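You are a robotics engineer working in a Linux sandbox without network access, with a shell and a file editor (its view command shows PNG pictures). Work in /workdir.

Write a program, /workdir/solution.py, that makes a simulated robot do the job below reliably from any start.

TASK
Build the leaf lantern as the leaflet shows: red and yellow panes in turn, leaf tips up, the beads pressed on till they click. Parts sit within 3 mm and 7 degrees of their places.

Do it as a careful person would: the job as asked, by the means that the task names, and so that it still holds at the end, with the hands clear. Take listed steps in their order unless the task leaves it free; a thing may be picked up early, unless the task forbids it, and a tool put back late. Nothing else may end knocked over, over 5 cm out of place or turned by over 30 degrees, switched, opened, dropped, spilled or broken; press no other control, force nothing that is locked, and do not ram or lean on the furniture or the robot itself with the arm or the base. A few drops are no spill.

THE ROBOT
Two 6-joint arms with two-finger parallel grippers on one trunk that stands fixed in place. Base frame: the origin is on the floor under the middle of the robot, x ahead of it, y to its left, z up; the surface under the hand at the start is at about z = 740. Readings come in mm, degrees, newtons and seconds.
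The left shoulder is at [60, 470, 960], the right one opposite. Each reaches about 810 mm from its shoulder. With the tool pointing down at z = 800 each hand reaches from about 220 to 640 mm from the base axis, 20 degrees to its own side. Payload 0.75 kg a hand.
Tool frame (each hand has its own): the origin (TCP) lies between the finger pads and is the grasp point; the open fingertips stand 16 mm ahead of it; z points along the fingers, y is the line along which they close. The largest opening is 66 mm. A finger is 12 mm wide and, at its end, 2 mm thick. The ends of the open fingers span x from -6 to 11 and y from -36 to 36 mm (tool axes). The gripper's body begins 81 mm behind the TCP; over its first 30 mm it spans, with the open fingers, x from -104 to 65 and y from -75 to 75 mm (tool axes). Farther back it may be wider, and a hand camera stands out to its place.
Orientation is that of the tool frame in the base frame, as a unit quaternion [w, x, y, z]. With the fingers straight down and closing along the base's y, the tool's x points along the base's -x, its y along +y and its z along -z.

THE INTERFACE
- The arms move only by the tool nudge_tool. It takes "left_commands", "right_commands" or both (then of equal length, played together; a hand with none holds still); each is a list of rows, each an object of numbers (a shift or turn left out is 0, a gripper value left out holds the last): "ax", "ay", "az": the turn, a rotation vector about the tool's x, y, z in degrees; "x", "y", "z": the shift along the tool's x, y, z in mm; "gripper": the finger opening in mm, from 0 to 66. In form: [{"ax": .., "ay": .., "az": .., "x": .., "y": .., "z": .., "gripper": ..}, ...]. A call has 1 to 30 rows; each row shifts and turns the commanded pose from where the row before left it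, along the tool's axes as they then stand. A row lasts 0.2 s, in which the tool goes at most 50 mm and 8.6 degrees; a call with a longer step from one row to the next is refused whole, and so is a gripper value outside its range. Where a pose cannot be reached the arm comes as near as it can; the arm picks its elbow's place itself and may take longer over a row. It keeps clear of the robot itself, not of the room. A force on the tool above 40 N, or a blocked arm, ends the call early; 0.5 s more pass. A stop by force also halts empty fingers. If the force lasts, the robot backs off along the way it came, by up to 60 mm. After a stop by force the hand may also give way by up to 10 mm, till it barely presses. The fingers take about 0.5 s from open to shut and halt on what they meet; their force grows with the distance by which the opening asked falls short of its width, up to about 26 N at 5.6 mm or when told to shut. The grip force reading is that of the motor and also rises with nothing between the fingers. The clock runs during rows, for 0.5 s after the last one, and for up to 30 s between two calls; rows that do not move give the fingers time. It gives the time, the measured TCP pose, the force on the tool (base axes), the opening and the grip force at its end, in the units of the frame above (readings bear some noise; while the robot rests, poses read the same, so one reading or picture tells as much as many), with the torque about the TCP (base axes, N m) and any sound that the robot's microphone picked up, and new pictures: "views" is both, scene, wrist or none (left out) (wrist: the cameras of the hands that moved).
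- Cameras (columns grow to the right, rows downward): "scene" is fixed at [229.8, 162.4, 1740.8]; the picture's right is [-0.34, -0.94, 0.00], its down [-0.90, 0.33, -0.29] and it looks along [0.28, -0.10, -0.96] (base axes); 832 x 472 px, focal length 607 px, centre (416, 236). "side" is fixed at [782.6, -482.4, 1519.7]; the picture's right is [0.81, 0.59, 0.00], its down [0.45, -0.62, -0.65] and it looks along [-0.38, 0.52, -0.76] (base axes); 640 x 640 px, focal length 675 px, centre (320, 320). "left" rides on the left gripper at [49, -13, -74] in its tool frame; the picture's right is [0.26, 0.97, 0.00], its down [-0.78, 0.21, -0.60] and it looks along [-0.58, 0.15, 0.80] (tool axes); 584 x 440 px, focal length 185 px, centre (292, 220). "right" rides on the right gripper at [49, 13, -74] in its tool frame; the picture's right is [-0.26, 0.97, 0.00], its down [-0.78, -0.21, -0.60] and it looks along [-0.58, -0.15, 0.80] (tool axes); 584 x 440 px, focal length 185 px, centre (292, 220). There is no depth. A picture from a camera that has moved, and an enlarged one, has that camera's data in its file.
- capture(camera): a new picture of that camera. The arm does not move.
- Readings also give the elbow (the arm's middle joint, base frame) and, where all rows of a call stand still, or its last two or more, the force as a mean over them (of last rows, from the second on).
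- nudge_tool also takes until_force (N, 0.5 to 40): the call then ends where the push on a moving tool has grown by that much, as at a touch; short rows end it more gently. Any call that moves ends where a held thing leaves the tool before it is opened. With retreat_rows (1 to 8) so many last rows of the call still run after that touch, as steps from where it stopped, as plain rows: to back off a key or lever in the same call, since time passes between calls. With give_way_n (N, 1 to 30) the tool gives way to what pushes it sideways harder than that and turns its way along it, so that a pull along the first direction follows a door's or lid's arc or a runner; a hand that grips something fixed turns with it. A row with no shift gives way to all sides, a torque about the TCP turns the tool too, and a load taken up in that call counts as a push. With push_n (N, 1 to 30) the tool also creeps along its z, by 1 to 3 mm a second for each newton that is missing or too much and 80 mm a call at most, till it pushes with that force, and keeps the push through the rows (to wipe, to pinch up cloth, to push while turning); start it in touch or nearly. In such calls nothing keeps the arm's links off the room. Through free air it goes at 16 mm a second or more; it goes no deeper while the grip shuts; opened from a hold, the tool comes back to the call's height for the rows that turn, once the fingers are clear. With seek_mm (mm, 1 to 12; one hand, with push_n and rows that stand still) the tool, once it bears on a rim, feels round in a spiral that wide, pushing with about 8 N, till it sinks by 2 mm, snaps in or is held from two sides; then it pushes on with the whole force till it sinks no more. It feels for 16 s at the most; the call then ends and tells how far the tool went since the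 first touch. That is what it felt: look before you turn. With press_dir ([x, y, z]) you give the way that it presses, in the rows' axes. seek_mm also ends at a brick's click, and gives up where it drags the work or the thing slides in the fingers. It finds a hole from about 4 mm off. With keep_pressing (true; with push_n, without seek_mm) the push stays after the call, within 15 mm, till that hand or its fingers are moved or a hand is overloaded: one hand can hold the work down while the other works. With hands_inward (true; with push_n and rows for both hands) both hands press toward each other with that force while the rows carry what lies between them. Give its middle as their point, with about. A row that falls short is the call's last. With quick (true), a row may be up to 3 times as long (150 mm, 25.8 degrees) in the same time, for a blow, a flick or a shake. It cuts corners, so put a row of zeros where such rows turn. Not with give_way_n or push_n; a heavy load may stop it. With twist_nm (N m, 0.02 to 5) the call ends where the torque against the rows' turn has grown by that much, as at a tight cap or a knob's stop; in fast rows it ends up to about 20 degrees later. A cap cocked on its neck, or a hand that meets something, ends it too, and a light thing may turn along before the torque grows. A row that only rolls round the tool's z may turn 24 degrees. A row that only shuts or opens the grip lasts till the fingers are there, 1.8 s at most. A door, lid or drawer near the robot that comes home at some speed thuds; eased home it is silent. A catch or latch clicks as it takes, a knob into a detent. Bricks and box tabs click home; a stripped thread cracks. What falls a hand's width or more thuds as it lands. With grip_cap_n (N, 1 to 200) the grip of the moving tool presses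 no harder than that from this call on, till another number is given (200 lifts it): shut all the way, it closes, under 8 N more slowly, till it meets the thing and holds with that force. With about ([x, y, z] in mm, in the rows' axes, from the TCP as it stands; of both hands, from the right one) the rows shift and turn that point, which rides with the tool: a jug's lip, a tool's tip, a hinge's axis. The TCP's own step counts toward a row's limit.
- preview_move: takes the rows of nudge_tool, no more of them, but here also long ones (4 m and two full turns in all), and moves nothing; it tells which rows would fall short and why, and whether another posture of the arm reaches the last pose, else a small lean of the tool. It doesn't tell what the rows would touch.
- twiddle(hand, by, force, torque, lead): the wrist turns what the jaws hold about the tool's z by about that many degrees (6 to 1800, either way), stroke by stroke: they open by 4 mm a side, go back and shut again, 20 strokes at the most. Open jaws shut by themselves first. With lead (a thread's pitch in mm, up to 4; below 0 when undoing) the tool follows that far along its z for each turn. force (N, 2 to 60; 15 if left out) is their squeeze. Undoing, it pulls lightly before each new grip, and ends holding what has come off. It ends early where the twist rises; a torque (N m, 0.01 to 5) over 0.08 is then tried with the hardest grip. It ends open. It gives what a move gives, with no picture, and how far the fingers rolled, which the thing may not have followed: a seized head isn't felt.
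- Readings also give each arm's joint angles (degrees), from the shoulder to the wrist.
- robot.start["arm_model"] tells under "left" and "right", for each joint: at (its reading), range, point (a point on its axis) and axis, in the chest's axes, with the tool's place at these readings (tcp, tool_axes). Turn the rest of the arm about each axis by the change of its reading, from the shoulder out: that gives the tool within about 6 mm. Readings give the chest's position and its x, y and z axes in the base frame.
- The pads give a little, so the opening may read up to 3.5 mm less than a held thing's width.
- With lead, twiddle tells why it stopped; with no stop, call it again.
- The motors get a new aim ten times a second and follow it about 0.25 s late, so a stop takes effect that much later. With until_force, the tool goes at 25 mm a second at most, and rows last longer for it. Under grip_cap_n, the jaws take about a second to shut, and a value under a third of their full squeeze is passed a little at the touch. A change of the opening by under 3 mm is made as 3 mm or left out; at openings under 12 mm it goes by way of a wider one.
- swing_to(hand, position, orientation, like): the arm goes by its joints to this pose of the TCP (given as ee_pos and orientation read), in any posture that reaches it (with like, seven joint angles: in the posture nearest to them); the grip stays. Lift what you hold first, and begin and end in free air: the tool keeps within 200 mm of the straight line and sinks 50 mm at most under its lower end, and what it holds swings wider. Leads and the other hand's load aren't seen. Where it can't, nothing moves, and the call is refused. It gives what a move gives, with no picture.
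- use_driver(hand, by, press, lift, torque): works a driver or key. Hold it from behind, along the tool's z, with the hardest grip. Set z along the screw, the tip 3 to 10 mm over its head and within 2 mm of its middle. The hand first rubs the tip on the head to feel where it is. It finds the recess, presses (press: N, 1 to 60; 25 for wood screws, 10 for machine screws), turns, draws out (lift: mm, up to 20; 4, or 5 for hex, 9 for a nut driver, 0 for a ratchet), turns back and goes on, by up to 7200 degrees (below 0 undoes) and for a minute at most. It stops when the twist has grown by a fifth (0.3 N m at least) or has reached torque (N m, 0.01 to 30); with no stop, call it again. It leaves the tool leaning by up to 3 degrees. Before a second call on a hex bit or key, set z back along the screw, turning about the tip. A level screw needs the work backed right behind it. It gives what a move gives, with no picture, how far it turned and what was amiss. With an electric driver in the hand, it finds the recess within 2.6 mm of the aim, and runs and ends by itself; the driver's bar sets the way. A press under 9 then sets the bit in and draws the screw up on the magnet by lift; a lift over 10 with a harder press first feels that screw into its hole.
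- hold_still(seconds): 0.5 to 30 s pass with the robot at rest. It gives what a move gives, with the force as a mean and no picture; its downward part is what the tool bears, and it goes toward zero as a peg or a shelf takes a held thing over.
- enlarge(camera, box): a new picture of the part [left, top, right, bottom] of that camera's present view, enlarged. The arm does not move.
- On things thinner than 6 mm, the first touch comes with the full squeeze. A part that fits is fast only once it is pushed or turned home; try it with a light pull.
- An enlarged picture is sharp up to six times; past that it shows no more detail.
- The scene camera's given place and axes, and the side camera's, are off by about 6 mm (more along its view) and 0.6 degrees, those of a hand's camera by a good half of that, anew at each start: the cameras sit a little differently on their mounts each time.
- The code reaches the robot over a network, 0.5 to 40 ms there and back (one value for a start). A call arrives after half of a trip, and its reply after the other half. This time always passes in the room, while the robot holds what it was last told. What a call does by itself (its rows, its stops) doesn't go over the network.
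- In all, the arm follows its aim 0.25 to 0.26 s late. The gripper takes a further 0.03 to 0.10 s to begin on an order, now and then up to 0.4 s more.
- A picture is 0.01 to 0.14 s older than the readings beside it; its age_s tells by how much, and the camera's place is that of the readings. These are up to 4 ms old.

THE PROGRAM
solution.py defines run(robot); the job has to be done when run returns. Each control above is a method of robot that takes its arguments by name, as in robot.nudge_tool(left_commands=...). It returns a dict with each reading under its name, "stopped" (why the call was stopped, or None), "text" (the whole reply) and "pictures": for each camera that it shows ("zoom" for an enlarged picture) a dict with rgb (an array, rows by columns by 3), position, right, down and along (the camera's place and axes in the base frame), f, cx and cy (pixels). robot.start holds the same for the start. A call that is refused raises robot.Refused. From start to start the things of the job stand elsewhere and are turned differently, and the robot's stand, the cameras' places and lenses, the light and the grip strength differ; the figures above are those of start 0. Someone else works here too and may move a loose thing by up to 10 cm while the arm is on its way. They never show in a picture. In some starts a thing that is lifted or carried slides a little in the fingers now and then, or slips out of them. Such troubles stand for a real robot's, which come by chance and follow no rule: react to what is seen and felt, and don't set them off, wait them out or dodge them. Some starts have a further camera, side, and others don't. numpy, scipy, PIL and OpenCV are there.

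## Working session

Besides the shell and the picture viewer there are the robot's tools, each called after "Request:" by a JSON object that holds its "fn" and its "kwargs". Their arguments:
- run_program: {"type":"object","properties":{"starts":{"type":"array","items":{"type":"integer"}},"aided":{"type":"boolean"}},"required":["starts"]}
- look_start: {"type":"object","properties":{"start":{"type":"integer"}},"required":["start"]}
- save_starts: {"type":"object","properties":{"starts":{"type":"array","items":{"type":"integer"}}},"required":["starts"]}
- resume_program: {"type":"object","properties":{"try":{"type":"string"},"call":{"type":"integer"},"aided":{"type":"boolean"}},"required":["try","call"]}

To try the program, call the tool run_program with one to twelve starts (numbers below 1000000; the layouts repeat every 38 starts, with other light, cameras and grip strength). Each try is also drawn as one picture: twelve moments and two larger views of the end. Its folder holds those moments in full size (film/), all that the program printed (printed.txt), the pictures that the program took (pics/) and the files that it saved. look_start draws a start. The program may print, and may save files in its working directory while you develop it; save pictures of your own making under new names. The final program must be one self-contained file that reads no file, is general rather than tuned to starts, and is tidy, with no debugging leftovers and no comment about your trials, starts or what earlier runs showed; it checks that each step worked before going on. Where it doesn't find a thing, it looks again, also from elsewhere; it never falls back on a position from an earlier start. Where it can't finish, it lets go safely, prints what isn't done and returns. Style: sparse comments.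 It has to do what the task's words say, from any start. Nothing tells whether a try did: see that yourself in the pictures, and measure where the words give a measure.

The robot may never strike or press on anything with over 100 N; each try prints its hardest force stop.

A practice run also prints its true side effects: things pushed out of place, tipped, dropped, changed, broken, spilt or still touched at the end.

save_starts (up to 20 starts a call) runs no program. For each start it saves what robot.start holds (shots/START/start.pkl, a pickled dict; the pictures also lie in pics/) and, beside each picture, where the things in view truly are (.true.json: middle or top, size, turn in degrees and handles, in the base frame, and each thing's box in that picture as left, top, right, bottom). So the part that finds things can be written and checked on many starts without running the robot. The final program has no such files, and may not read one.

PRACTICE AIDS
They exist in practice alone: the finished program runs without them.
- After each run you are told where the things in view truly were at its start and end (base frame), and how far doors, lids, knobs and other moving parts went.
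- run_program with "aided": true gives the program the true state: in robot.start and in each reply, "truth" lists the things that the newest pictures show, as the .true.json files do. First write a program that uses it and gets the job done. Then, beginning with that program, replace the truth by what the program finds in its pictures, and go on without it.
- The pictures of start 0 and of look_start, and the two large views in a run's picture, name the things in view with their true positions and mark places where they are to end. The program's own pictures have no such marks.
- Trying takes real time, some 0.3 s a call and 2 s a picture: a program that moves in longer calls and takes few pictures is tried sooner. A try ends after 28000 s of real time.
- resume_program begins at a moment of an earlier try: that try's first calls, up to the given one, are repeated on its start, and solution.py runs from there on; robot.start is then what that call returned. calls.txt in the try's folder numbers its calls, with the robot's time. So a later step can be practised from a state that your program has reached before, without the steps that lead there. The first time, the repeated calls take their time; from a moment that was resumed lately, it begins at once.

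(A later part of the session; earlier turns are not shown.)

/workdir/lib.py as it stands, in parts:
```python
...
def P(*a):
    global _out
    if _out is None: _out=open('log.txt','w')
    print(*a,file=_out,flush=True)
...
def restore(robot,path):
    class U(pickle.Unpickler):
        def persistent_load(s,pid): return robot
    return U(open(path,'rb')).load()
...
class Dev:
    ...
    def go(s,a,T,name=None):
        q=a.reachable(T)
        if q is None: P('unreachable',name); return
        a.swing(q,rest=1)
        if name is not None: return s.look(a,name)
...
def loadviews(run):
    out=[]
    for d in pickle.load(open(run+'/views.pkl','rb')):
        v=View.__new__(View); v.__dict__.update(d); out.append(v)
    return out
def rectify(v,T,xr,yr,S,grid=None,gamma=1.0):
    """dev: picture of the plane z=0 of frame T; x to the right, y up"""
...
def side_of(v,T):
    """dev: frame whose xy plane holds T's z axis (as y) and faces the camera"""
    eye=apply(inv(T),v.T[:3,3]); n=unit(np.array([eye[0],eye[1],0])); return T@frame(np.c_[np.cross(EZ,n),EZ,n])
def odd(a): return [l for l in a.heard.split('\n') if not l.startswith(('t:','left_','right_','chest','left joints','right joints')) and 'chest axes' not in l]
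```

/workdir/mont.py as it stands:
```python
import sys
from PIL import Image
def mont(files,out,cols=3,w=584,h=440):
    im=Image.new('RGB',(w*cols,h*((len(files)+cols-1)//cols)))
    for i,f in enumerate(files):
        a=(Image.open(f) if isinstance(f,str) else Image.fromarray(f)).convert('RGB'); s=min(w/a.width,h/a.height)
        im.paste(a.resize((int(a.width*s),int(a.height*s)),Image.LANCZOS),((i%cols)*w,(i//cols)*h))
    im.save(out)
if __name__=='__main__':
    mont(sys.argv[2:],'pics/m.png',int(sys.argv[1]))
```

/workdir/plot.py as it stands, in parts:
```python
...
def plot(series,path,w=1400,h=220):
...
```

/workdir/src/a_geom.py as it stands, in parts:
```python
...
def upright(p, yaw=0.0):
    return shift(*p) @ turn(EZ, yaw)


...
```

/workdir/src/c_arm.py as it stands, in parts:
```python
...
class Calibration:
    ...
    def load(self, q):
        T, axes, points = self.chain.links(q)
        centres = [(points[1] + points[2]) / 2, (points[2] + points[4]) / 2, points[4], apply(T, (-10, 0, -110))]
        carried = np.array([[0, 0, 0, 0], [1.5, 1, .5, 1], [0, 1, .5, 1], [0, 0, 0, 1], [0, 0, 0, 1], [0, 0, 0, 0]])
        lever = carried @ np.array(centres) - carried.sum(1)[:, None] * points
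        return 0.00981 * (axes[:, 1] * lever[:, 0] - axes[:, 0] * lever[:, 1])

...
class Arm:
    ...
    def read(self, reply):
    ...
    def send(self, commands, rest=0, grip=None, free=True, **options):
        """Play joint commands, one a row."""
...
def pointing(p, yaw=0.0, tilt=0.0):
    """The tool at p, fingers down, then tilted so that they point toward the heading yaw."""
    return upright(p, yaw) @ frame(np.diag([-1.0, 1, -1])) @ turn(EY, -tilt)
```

```bash
cd /workdir && grep -v 'lock True' runs/014_start9/log.txt; cat plot.py | head -20; python3 - <<'E'
from lib import *
log=pickle.load(open('runs/014_start9/log.pkl','rb'))
for j in (0,4,2,1):
    print(j,'cmd',np.array([l[1][j] for l in log if l[0]==j])[::1].round(2).tolist()[:1],'q',' '.join('%.2f'%l[2][j] for l in log if l[0]==j))
    print('  others ptp',np.ptp([l[2] for l in log if l[0]==j],axis=0))
E
```

```text
bead w 14.2
checkpoint 264 bead shown
checkpoint 269 end
import numpy as np, cv2
def plot(series,path,w=1400,h=220):
    im=np.full((h*len(series),w,3),255,np.uint8); cols=[(200,0,0),(0,0,220),(0,150,0),(150,0,150),(0,150,150),(0,0,0)]
    for i,(name,ys) in enumerate(series):
        allv=np.concatenate([np.asarray(y[1] if isinstance(y,tuple) else y,float) for y in ys]); lo,hi=np.nanmin(allv),np.nanmax(allv); hi+=1e-9
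        allx=np.concatenate([np.asarray(y[0],float) if isinstance(y,tuple) else np.arange(len(y)) for y in ys]); x0,x1=allx.min(),allx.max()+1e-9
        Y=lambda v:int(i*h+h-10-(v-lo)/(hi-lo)*(h-25))
        st=10**np.floor(np.log10((hi-lo)/2)); st=st*(5 if (hi-lo)/st>14 else 2 if (hi-lo)/st>7 else 1)
        for v in np.arange(np.ceil(lo/st)*st,hi,st):
            cv2.line(im,(50,Y(v)),(w,Y(v)),(215,215,215)); cv2.putText(im,'%.4g'%round(v,6),(2,Y(v)+4),0,.4,(0,0,0))
        cv2.putText(im,name+'  x %.3g..%.3g'%(x0,x1),(60,i*h+12),0,.5,(0,0,0))
        for y,c in zip(ys,cols):
            sc=isinstance(y,tuple); x,y=y if sc else (np.arange(len(y)),y)
            P=[(int(55+(a-x0)/(x1-x0)*(w-65)),Y(b)) for a,b in zip(x,y) if np.isfinite(b)]
            for p in P: cv2.circle(im,p,2,c,-1)
            if not sc: cv2.polylines(im,[np.array(P)],False,c)
    cv2.imwrite(path,im)
0 cmd [0.04] q -0.02 -0.02 -0.05 -0.04 0.04 0.06 0.06 0.15 0.16 0.25 0.25 0.26 0.22 0.23 0.22 0.19 0.20 0.18 0.15 0.12 0.08 0.08 0.07 0.06 -0.05 -0.06 -0.16 -0.17 -0.31 -0.33 -0.49 -0.55 -0.57 -0.58 -0.58 -0.59 -0.61 -0.61 -0.61 -0.61 -0.60 -0.56 -0.47 -0.47 -0.44 -0.35 -0.35 -0.35 -0.34 -0.34 -0.27 -0.19 -0.11 -0.10
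  others ptp [0.86 0.81 0.38 1.3  0.27 1.77]
4 cmd [0.06] q -0.01 -0.00 -0.05 -0.06 -0.06 -0.06 -0.05 -0.05 0.09 0.16 0.16 0.17 0.24 0.24 0.25 0.24 0.30 0.31 0.32 0.28 0.01 0.02 -0.02 -0.04 -0.04 -0.03 -0.23 -0.23 -0.23 -0.23 -0.23 -0.24 -0.23 -0.80 -0.93 -0.93 -0.91 -0.93 -0.75 -0.74 -0.74 -0.74 -0.76 -0.76 -0.76 -0.74 -0.36 -0.31 -0.26 -0.26 -0.24 -0.27 -0.27 -0.26
  others ptp [0.32 0.29 0.17 1.85 1.25 2.07]
2 cmd [0.07] q -0.01 0.11 0.09 0.14 0.27 0.30 0.35 0.39 0.39 0.48 0.64 0.67 0.71 0.75 0.76 0.78 0.78 0.76 0.72 0.70 0.65 0.63 0.57 0.35 0.06 0.08 0.03 0.01 -0.06 -0.08 -0.16 -0.29 -0.34 -0.41 -0.45 -0.48 -0.51 -0.56 -0.56 -0.54 -0.56 -0.54 -0.50 -0.49 -0.48 -0.48 -0.46 -0.42 -0.28 -0.07 -0.06 0.12 0.18 0.23
  others ptp [0.2  0.21 1.34 1.34 0.68 1.35]
1 cmd [0.13] q -0.03 -0.02 -0.02 -0.03 -0.03 -0.02 0.02 0.03 0.21 0.35 0.48 0.56 0.58 0.59 0.61 0.63 0.63 0.63 0.65 0.62 0.61 0.61 0.59 0.58 0.58 0.55 0.58 0.56 0.49 0.46 0.14 0.13 0.10 -0.07 -0.30 -0.32 -0.35 -0.35 -0.37 -0.40 -0.40 -0.41 -0.40 -0.41 -0.41 -0.42 -0.45 -0.44 -0.45 -0.43 -0.41 -0.24 -0.23 -0.23
  others ptp [0.16 1.1  0.26 1.76 0.68 1.8 ]
```

```bash
cd /workdir && python3 - <<'E'
from lib import *
from plot import plot
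log=pickle.load(open('runs/014_start9/log.pkl','rb'))
C=[];Q=[];c0=np.zeros(6);q0=np.zeros(6);last=None
for j,c,q in log:
    if last is not None and j!=last: c0=C[-1];q0=Q[-1]
    C.append(c0+c);Q.append(q0+q);last=j
C=np.array(C);Q=np.array(Q)
plot([('J%d'%(k+1),[C[:,k],Q[:,k]]) for k in range(6)],'pics/m.png',1300,150)
E
sed -n 40,46p runs/014_start9/calls.txt
```

```text
40 65.6 s nudge_tool
41 66.4 s nudge_tool
42 67.1 s nudge_tool
43 67.8 s nudge_tool
44 68.6 s nudge_tool
45 69.3 s nudge_tool
46 70.1 s nudge_tool
```

View /workdir/pics/m.png

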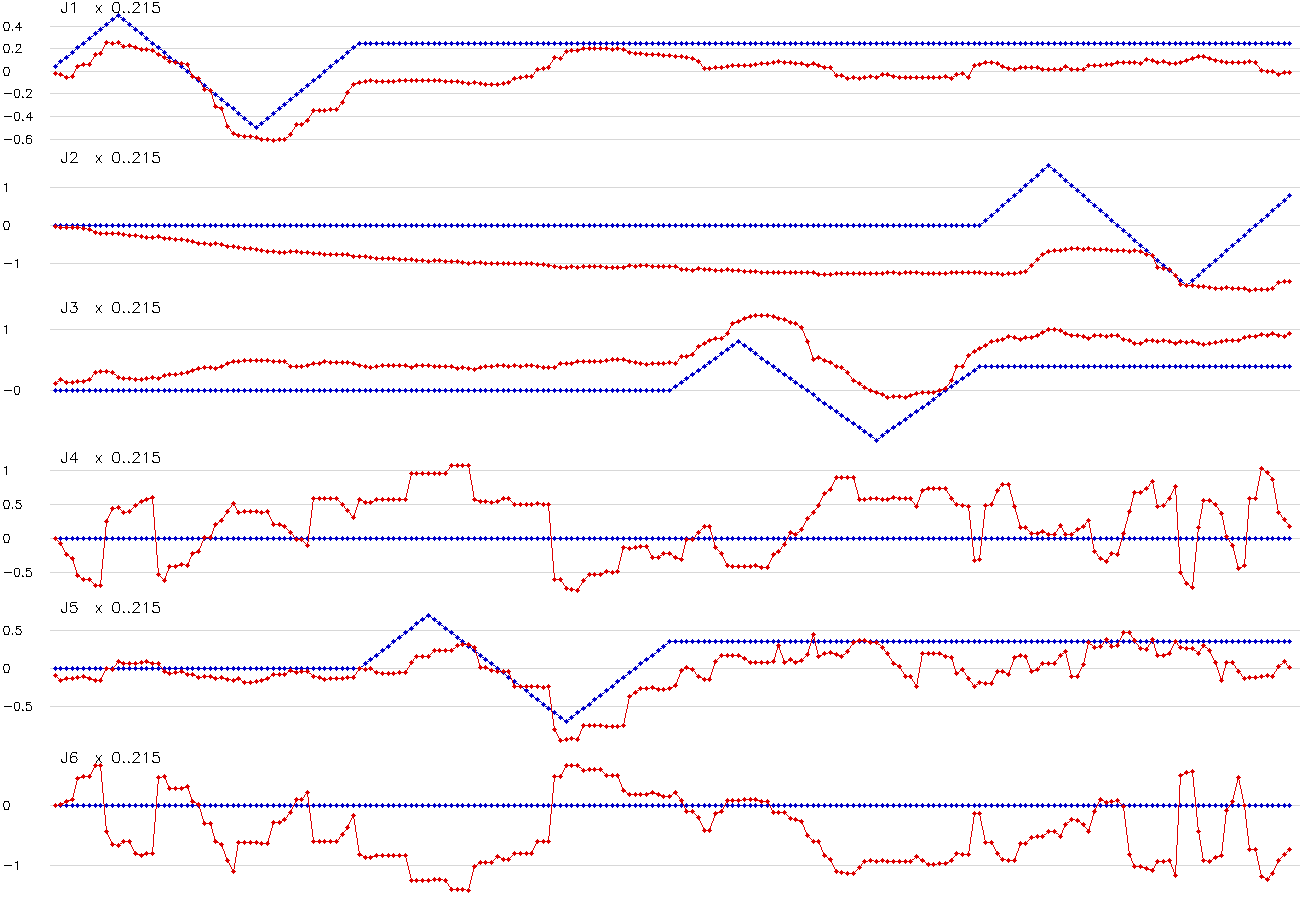

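```bash
cd /workdir && cat > solution.py <<'E'
import sys; sys.path.insert(0,'/workdir')
from lib import *
def run(robot):
    D=Dev(robot,'/workdir/runs/009_start9/ck_0026.pkl'); L,R=D.L,D.R
    log=[]
    try:
        D.go(L,pointing([420,120,170],-40,35))
        for mode,opt in (('plain+rest',dict(rest=3)),('give',dict(give_way_n=30)),('until',dict(until_force=30)),('quick',dict(quick=True)),('swing',None)):
            c0=L.q+L.lead; q0=L.q.copy()
            for j,span in ((0,0.5),(4,0.7)):
                for s in np.r_[np.linspace(0,1,5)[1:],np.linspace(1,-1,9)[1:],np.linspace(-1,0,5)[1:]]:
                    c=c0.copy(); c[j]+=s*span*RAD; t0=L.reply['t']
                    try:
                        if opt is None:
                            T=L.chain.fk(c); x,y,z,w=Rotation.from_matrix(T[:3,:3]).as_quat()
                            L.read(D.robot.swing_to(hand='left',position=T[:3,3].tolist(),orientation=[w,x,y,z])); L.lead=c-L.q
                        else: L.send([c],free=False,**opt)
                    except robot.Refused as e: P(mode,e); break
                    log.append((mode,j,c/RAD,L.q/RAD,L.reply['t']-t0))
            P(mode,odd(L),L.reply['stopped'])
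    finally: pickle.dump(log,open('log.pkl','wb'))
E
```

```text
(no output)
```

Request:
{"fn": "resume_program", "kwargs": {"try": "runs/009_start9", "call": 26, "aided": true}}

```text
start 9: the program ran to its end; ended at 192 s after 161 calls; force stops 0; side effects: none; picture: runs/015_start9/film.png
truly, at the start (base frame, mm): lantern base middle [432.0, 40.0, 763.0], turned -90.0 degrees; electric tea light middle [282.0, 116.0, 768.0], turned 119.0 degrees; grooved post middle [442.0, 320.0, 809.0], turned -90.0 degrees; grooved post middle [442.0, 265.0, 809.0], turned -90.0 degrees; grooved post middle [442.0, 210.0, 809.0], turned -90.0 degrees; grooved post middle [522.0, 320.0, 809.0], turned -90.0 degrees; grooved post middle [522.0, 265.0, 809.0], turned -90.0 degrees; grooved post middle [522.0, 210.0, 809.0], turned -90.0 degrees; red leaf pane middle [413.0, -105.0, 793.0], turned -90.0 degrees; yellow leaf pane middle [518.0, -105.0, 793.0], turned -90.0 degrees; red leaf pane middle [413.0, -190.0, 793.0], turned -90.0 degrees; yellow leaf pane middle [518.0, -190.0, 793.0], turned -90.0 degrees; red leaf pane middle [413.0, -275.0, 793.0], turned -90.0 degrees; yellow leaf pane middle [518.0, -275.0, 793.0], turned -90.0 degrees; lantern roof middle [327.0, 260.0, 764.0], turned -90.0 degrees; wooden bead middle [457.0, -169.0, 757.0], turned -44.0 degrees
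truly, at the end (base frame, mm): lantern base middle [432.0, 40.0, 763.0], turned -90.0 degrees; electric tea light middle [282.0, 116.0, 768.0], turned 119.0 degrees; grooved post middle [442.0, 320.0, 809.0], turned -90.0 degrees; grooved post middle [442.0, 265.0, 809.0], turned -90.0 degrees; grooved post middle [442.0, 210.0, 809.0], turned -90.0 degrees; grooved post middle [522.0, 320.0, 809.0], turned -90.0 degrees; grooved post middle [522.0, 265.0, 809.0], turned -90.0 degrees; grooved post middle [522.0, 210.0, 809.0], turned -90.0 degrees; red leaf pane middle [413.0, -105.0, 793.0], turned -90.0 degrees; yellow leaf pane middle [518.0, -105.0, 793.0], turned -90.0 degrees; red leaf pane middle [413.0, -190.0, 793.0], turned -90.0 degrees; yellow leaf pane middle [518.0, -190.0, 793.0], turned -90.0 degrees; red leaf pane middle [413.0, -275.0, 793.0], turned -90.0 degrees; yellow leaf pane middle [518.0, -275.0, 793.0], turned -90.0 degrees; lantern roof middle [327.0, 260.0, 764.0], turned -90.0 degrees; wooden bead middle [457.0, -169.0, 757.0], turned -44.0 degrees
```

```bash
cd /workdir && cat runs/015_start9/log.txt; python3 - <<'E'
from lib import *
from plot import plot
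log=pickle.load(open('runs/015_start9/log.pkl','rb'))
C=np.array([l[2] for l in log]);Q=np.array([l[3] for l in log]); Q-=C[0]; C-=C[0]
for m in dict.fromkeys(l[0] for l in log): print(m,sum(l[0]==m for l in log),np.mean([l[4] for l in log if l[0]==m]))
plot([('J%d'%(k+1),[C[:,k],Q[:,k]]) for k in range(6)],'pics/m.png',1300,150)
E
```

```text
plain+rest [] None
give [] None
until [] None
quick [] None
swing [] None
plain+rest 32 1.3375
give 32 0.7406250000000001
until 32 0.7343750000000004
quick 32 0.7374999999999998
swing 32 0.7374999999999998
```

View /workdir/pics/m.png

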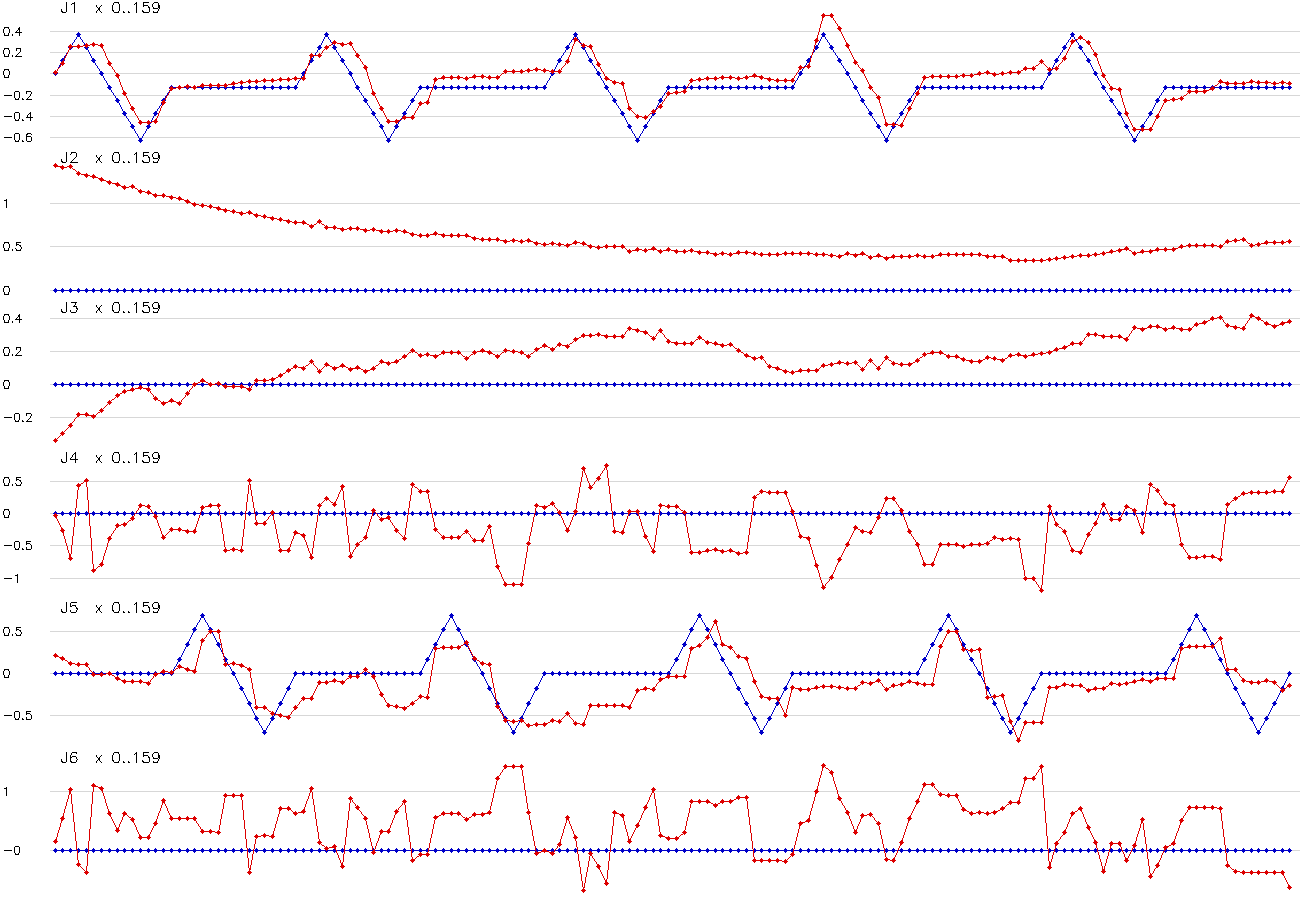

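```bash
cd /workdir && python3 - <<'E'
from lib import *
from plot import plot
L,R,x=restore(None,'runs/009_start9/ck_0026.pkl')
log=pickle.load(open('runs/015_start9/log.pkl','rb'))
C=np.array([l[2] for l in log])*RAD;Q=np.array([l[3] for l in log])*RAD; print(C[0]/RAD)
E=[]
for c,q in zip(C,Q):
    A=L.chain.fk(c); d=gap(A,L.chain.fk(q)); E.append(np.r_[d[:3]@A[:3,:3],d[3:]@A[:3,:3]/RAD])
E=np.array(E)[40:]; print(E.std(0)); print(np.corrcoef(E.T)); print(np.corrcoef((Q-C)[40:].T)); print((Q-C)[40:].std(0)/RAD)
plot([(n,[E[:,k]]) for k,n in enumerate(['x','y','z','rx','ry','rz'])],'pics/m.png',1300,130)
E
```

```text
[ 46.31  14.49 104.09  -9.23  23.49  12.26]
[1.34 0.99 0.68 0.16 0.29 0.18]
[[ 1.    0.15  0.58 -0.01  0.95  0.31]
 [ 0.15  1.    0.12 -0.65  0.16 -0.47]
 [ 0.58  0.12  1.    0.14  0.4   0.05]
 [-0.01 -0.65  0.14  1.   -0.08  0.45]
 [ 0.95  0.16  0.4  -0.08  1.    0.28]
 [ 0.31 -0.47  0.05  0.45  0.28  1.  ]]
[[ 1.   -0.14 -0.32 -0.32  0.06  0.32]
 [-0.14  1.    0.13  0.21 -0.08 -0.18]
 [-0.32  0.13  1.    0.27  0.08 -0.34]
 [-0.32  0.21  0.27  1.   -0.   -0.96]
 [ 0.06 -0.08  0.08 -0.    1.   -0.05]
 [ 0.32 -0.18 -0.34 -0.96 -0.05  1.  ]]
[0.11 0.09 0.09 0.43 0.25 0.51]
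```

View /workdir/pics/m.png

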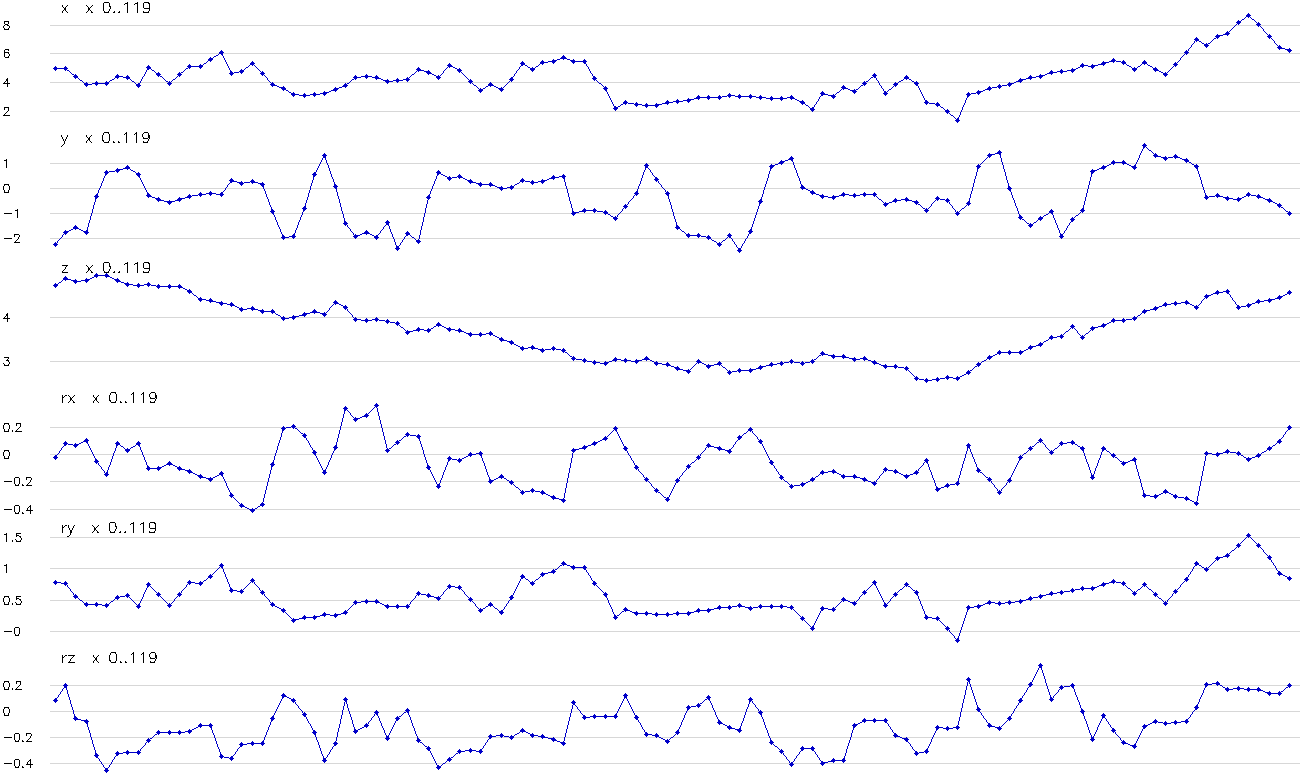

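```bash
cd /workdir && cat > t3.py <<'E'
from lib import *
from mont import mont
L,R,x=restore(None,'runs/014_start9/ck_0269.pkl')
V={v.name:v for v in loadviews('runs/014_start9')}
B=np.array([420.25,50.2,0]); p=B+[10,170,0]
ims=[rectify(V['posttop'],upright(p+[0,0,105]),(-11,11),(-11,11),24,1,0.5),
 rectify(V['hole'],upright(B+[-53.7,31,29]),(-9,9),(-9,9),29,1,0.5),
 rectify(V['base'],upright(B+[0,0,29]),(-80,25),(-20,85),5,5,0.8)]
v=V['beadside']; ims.append(rectify(v,side_of(v,v.tools['right']@x['hold']),(-11,11),(-3,19),24,1,0.6))
v=V['beadunder']; ims.append(rectify(v,v.tools['right']@x['hold'],(-11,11),(-11,11),24,1,0.5))
ims.append(V['bead'].rgb)
mont(ims,'pics/m.png',3,530,530)
E
python3 t3.py; python3 - <<'E'
import json,glob,collections
c=collections.Counter()
for n in range(20):
    th={}
    for f in glob.glob('/workdir/shots/%d/pics/*.true.json'%n):
        for t in json.load(open(f))['things']: th.setdefault(t['name'],t)
    b=th['lantern base']['centre']; print(n,b[:2],'roof',th['lantern roof']['centre'][:2],th['lantern roof']['yaw'],'light',th.get('electric tea light',{}).get('centre'),'bead',th.get('wooden bead',{}).get('centre'),th.get('wooden bead',{}).get('tilt'))
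E
```

```text
0 [532.0, 90.0] roof [394.0, 308.0] 81.0 light [388.0, 157.0, 768.0] bead [578.0, -216.0, 757.0] 0
1 [482.0, 90.0] roof [377.0, 310.0] -90.0 light [317.0, 52.0, 768.0] bead [329.0, -224.0, 757.0] 0
2 [482.0, 140.0] roof [377.0, 360.0] -90.0 light [350.0, 74.0, 768.0] bead [495.0, -73.0, 757.0] 0
3 [482.0, -10.0] roof [368.0, 236.0] -25.0 light [344.0, -68.0, 768.0] bead [300.0, -259.0, 757.0] 0
4 [482.0, 90.0] roof [377.0, 310.0] -90.0 light [312.0, 194.0, 768.0] bead [358.0, -69.0, 757.0] 0
5 [482.0, -10.0] roof [377.0, 210.0] -90.0 light [315.0, -27.0, 768.0] bead [311.0, -324.0, 757.0] 0
6 [482.0, 140.0] roof [334.0, 361.0] -69.0 light [341.0, 106.0, 768.0] bead [378.0, -163.0, 757.0] 0
7 [482.0, 90.0] roof [330.0, 343.0] -89.0 light [341.0, 177.0, 768.0] bead [323.0, -315.0, 748.0] 90
8 [532.0, -10.0] roof [397.0, 226.0] -18.0 light [388.0, -106.0, 768.0] bead [589.0, -228.0, 757.0] 0
9 [432.0, 40.0] roof [327.0, 260.0] -90.0 light [282.0, 116.0, 768.0] bead [457.0, -169.0, 757.0] 0
10 [482.0, 140.0] roof [391.0, 358.0] -90.0 light [315.0, 89.0, 768.0] bead [303.0, -21.0, 757.0] 0
11 [482.0, 90.0] roof [337.0, 263.0] 177.0 light [313.0, 61.0, 768.0] bead [259.0, -150.0, 748.0] 180
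12 [432.0, 40.0] roof [292.0, 280.0] 47.0 light [290.0, 133.0, 768.0] bead [548.0, -230.0, 757.0] 0
13 [432.0, -10.0] roof [284.0, 185.0] -121.0 light [302.0, -106.0, 768.0] bead [548.0, -314.0, 757.0] 0
14 [532.0, 40.0] roof [402.0, 268.0] 35.0 light [386.0, -16.0, 768.0] bead [375.0, -282.0, 757.0] 0
15 [482.0, 190.0] roof [377.0, 410.0] -90.0 light [334.0, 115.0, 768.0] bead [430.0, -130.0, 757.0] 0
16 [532.0, 40.0] roof [427.0, 260.0] -90.0 light [547.0, 163.0, 768.0] bead [349.0, -144.0, 757.0] 0
17 [482.0, 90.0] roof [356.0, 304.0] -149.0 light [316.0, 47.0, 768.0] bead [604.0, -226.0, 757.0] 0
18 [482.0, 40.0] roof [367.0, 291.0] 83.0 light [326.0, 3.0, 768.0] bead [513.0, -158.0, 757.0] 0
19 [482.0, 90.0] roof [341.0, 289.0] -143.0 light [354.0, 34.0, 768.0] bead [307.0, -269.0, 757.0] 0
```

View /workdir/pics/m.png

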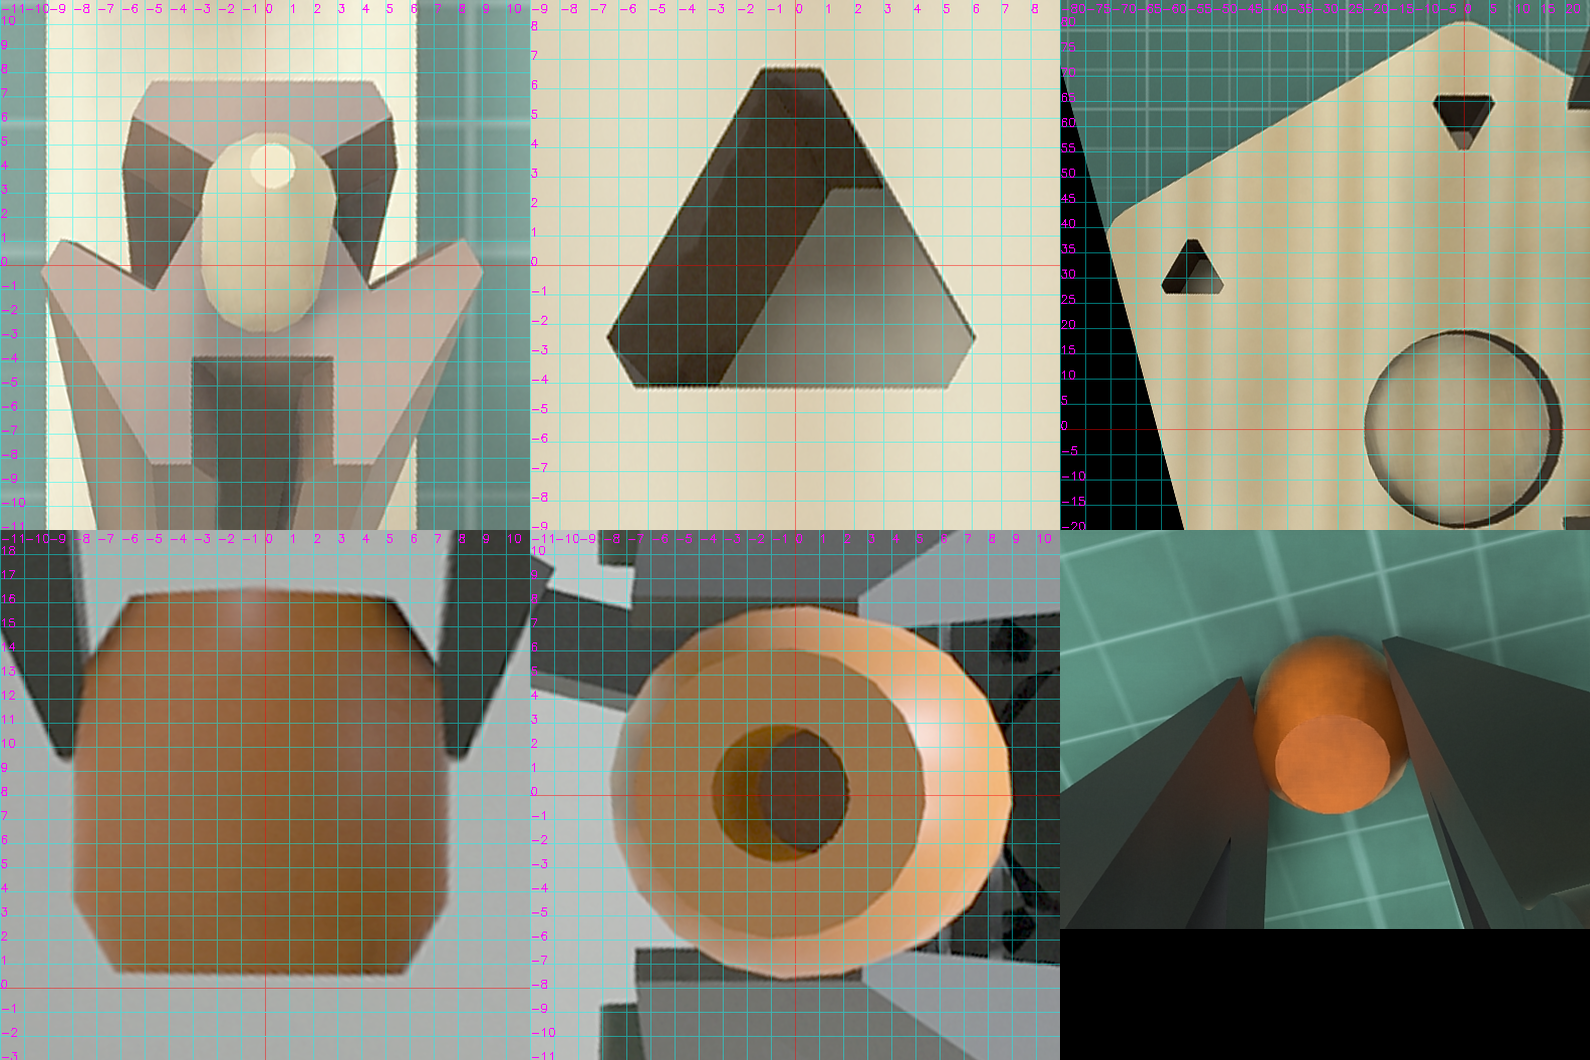

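```bash
cd /workdir && cat runs/014_start9/pics/$(ls runs/014_start9/pics | grep left.json | tail -1); echo; python3 - <<'E'
from lib import *
L,R,x=restore(None,'runs/014_start9/ck_0269.pkl'); print(L.chain.limits/RAD, L.chain.shoulder, L.cal.mount, R.cal.mount)
s=pickle.load(open('shots/9/start.pkl','rb')); p=s['pictures']['left']; print({k:v for k,v in p.items() if k!='rgb'})
E
```

```text
{"position": [307.3, 110.5, 930.9], "right": [0.9309, -0.0074, 0.3654], "down": [-0.3245, -0.4765, 0.8171], "along": [0.168, -0.8791, -0.4459], "f": 185.3, "cx": 292.0, "cy": 220.0, "age_s": 0.083}
[[-175.  175.]
 [-104.   70.]
 [   2.  178.]
 [-175.  175.]
 [-105.  126.]
 [-175.  175.]] [ 59.8 469.9 960. ] [[  0.26  -0.78  -0.58  49.03]
 [  0.97   0.21   0.15 -13.08]
 [  0.    -0.6    0.8  -74.21]
 [  0.     0.     0.     1.  ]] [[ -0.26  -0.78  -0.58  48.92]
 [  0.97  -0.21  -0.15  13.39]
 [ -0.    -0.6    0.8  -74.1 ]
 [  0.     0.     0.     1.  ]]
{'position': array([ 295.8,   68.5, 1100. ]), 'right': array([-0.25,  0.97,  0.01]), 'down': array([0.78, 0.2 , 0.59]), 'along': array([ 0.57,  0.16, -0.8 ]), 'f': 185.3, 'cx': 292.0, 'cy': 220.0, 'age_s': 0.09}
```

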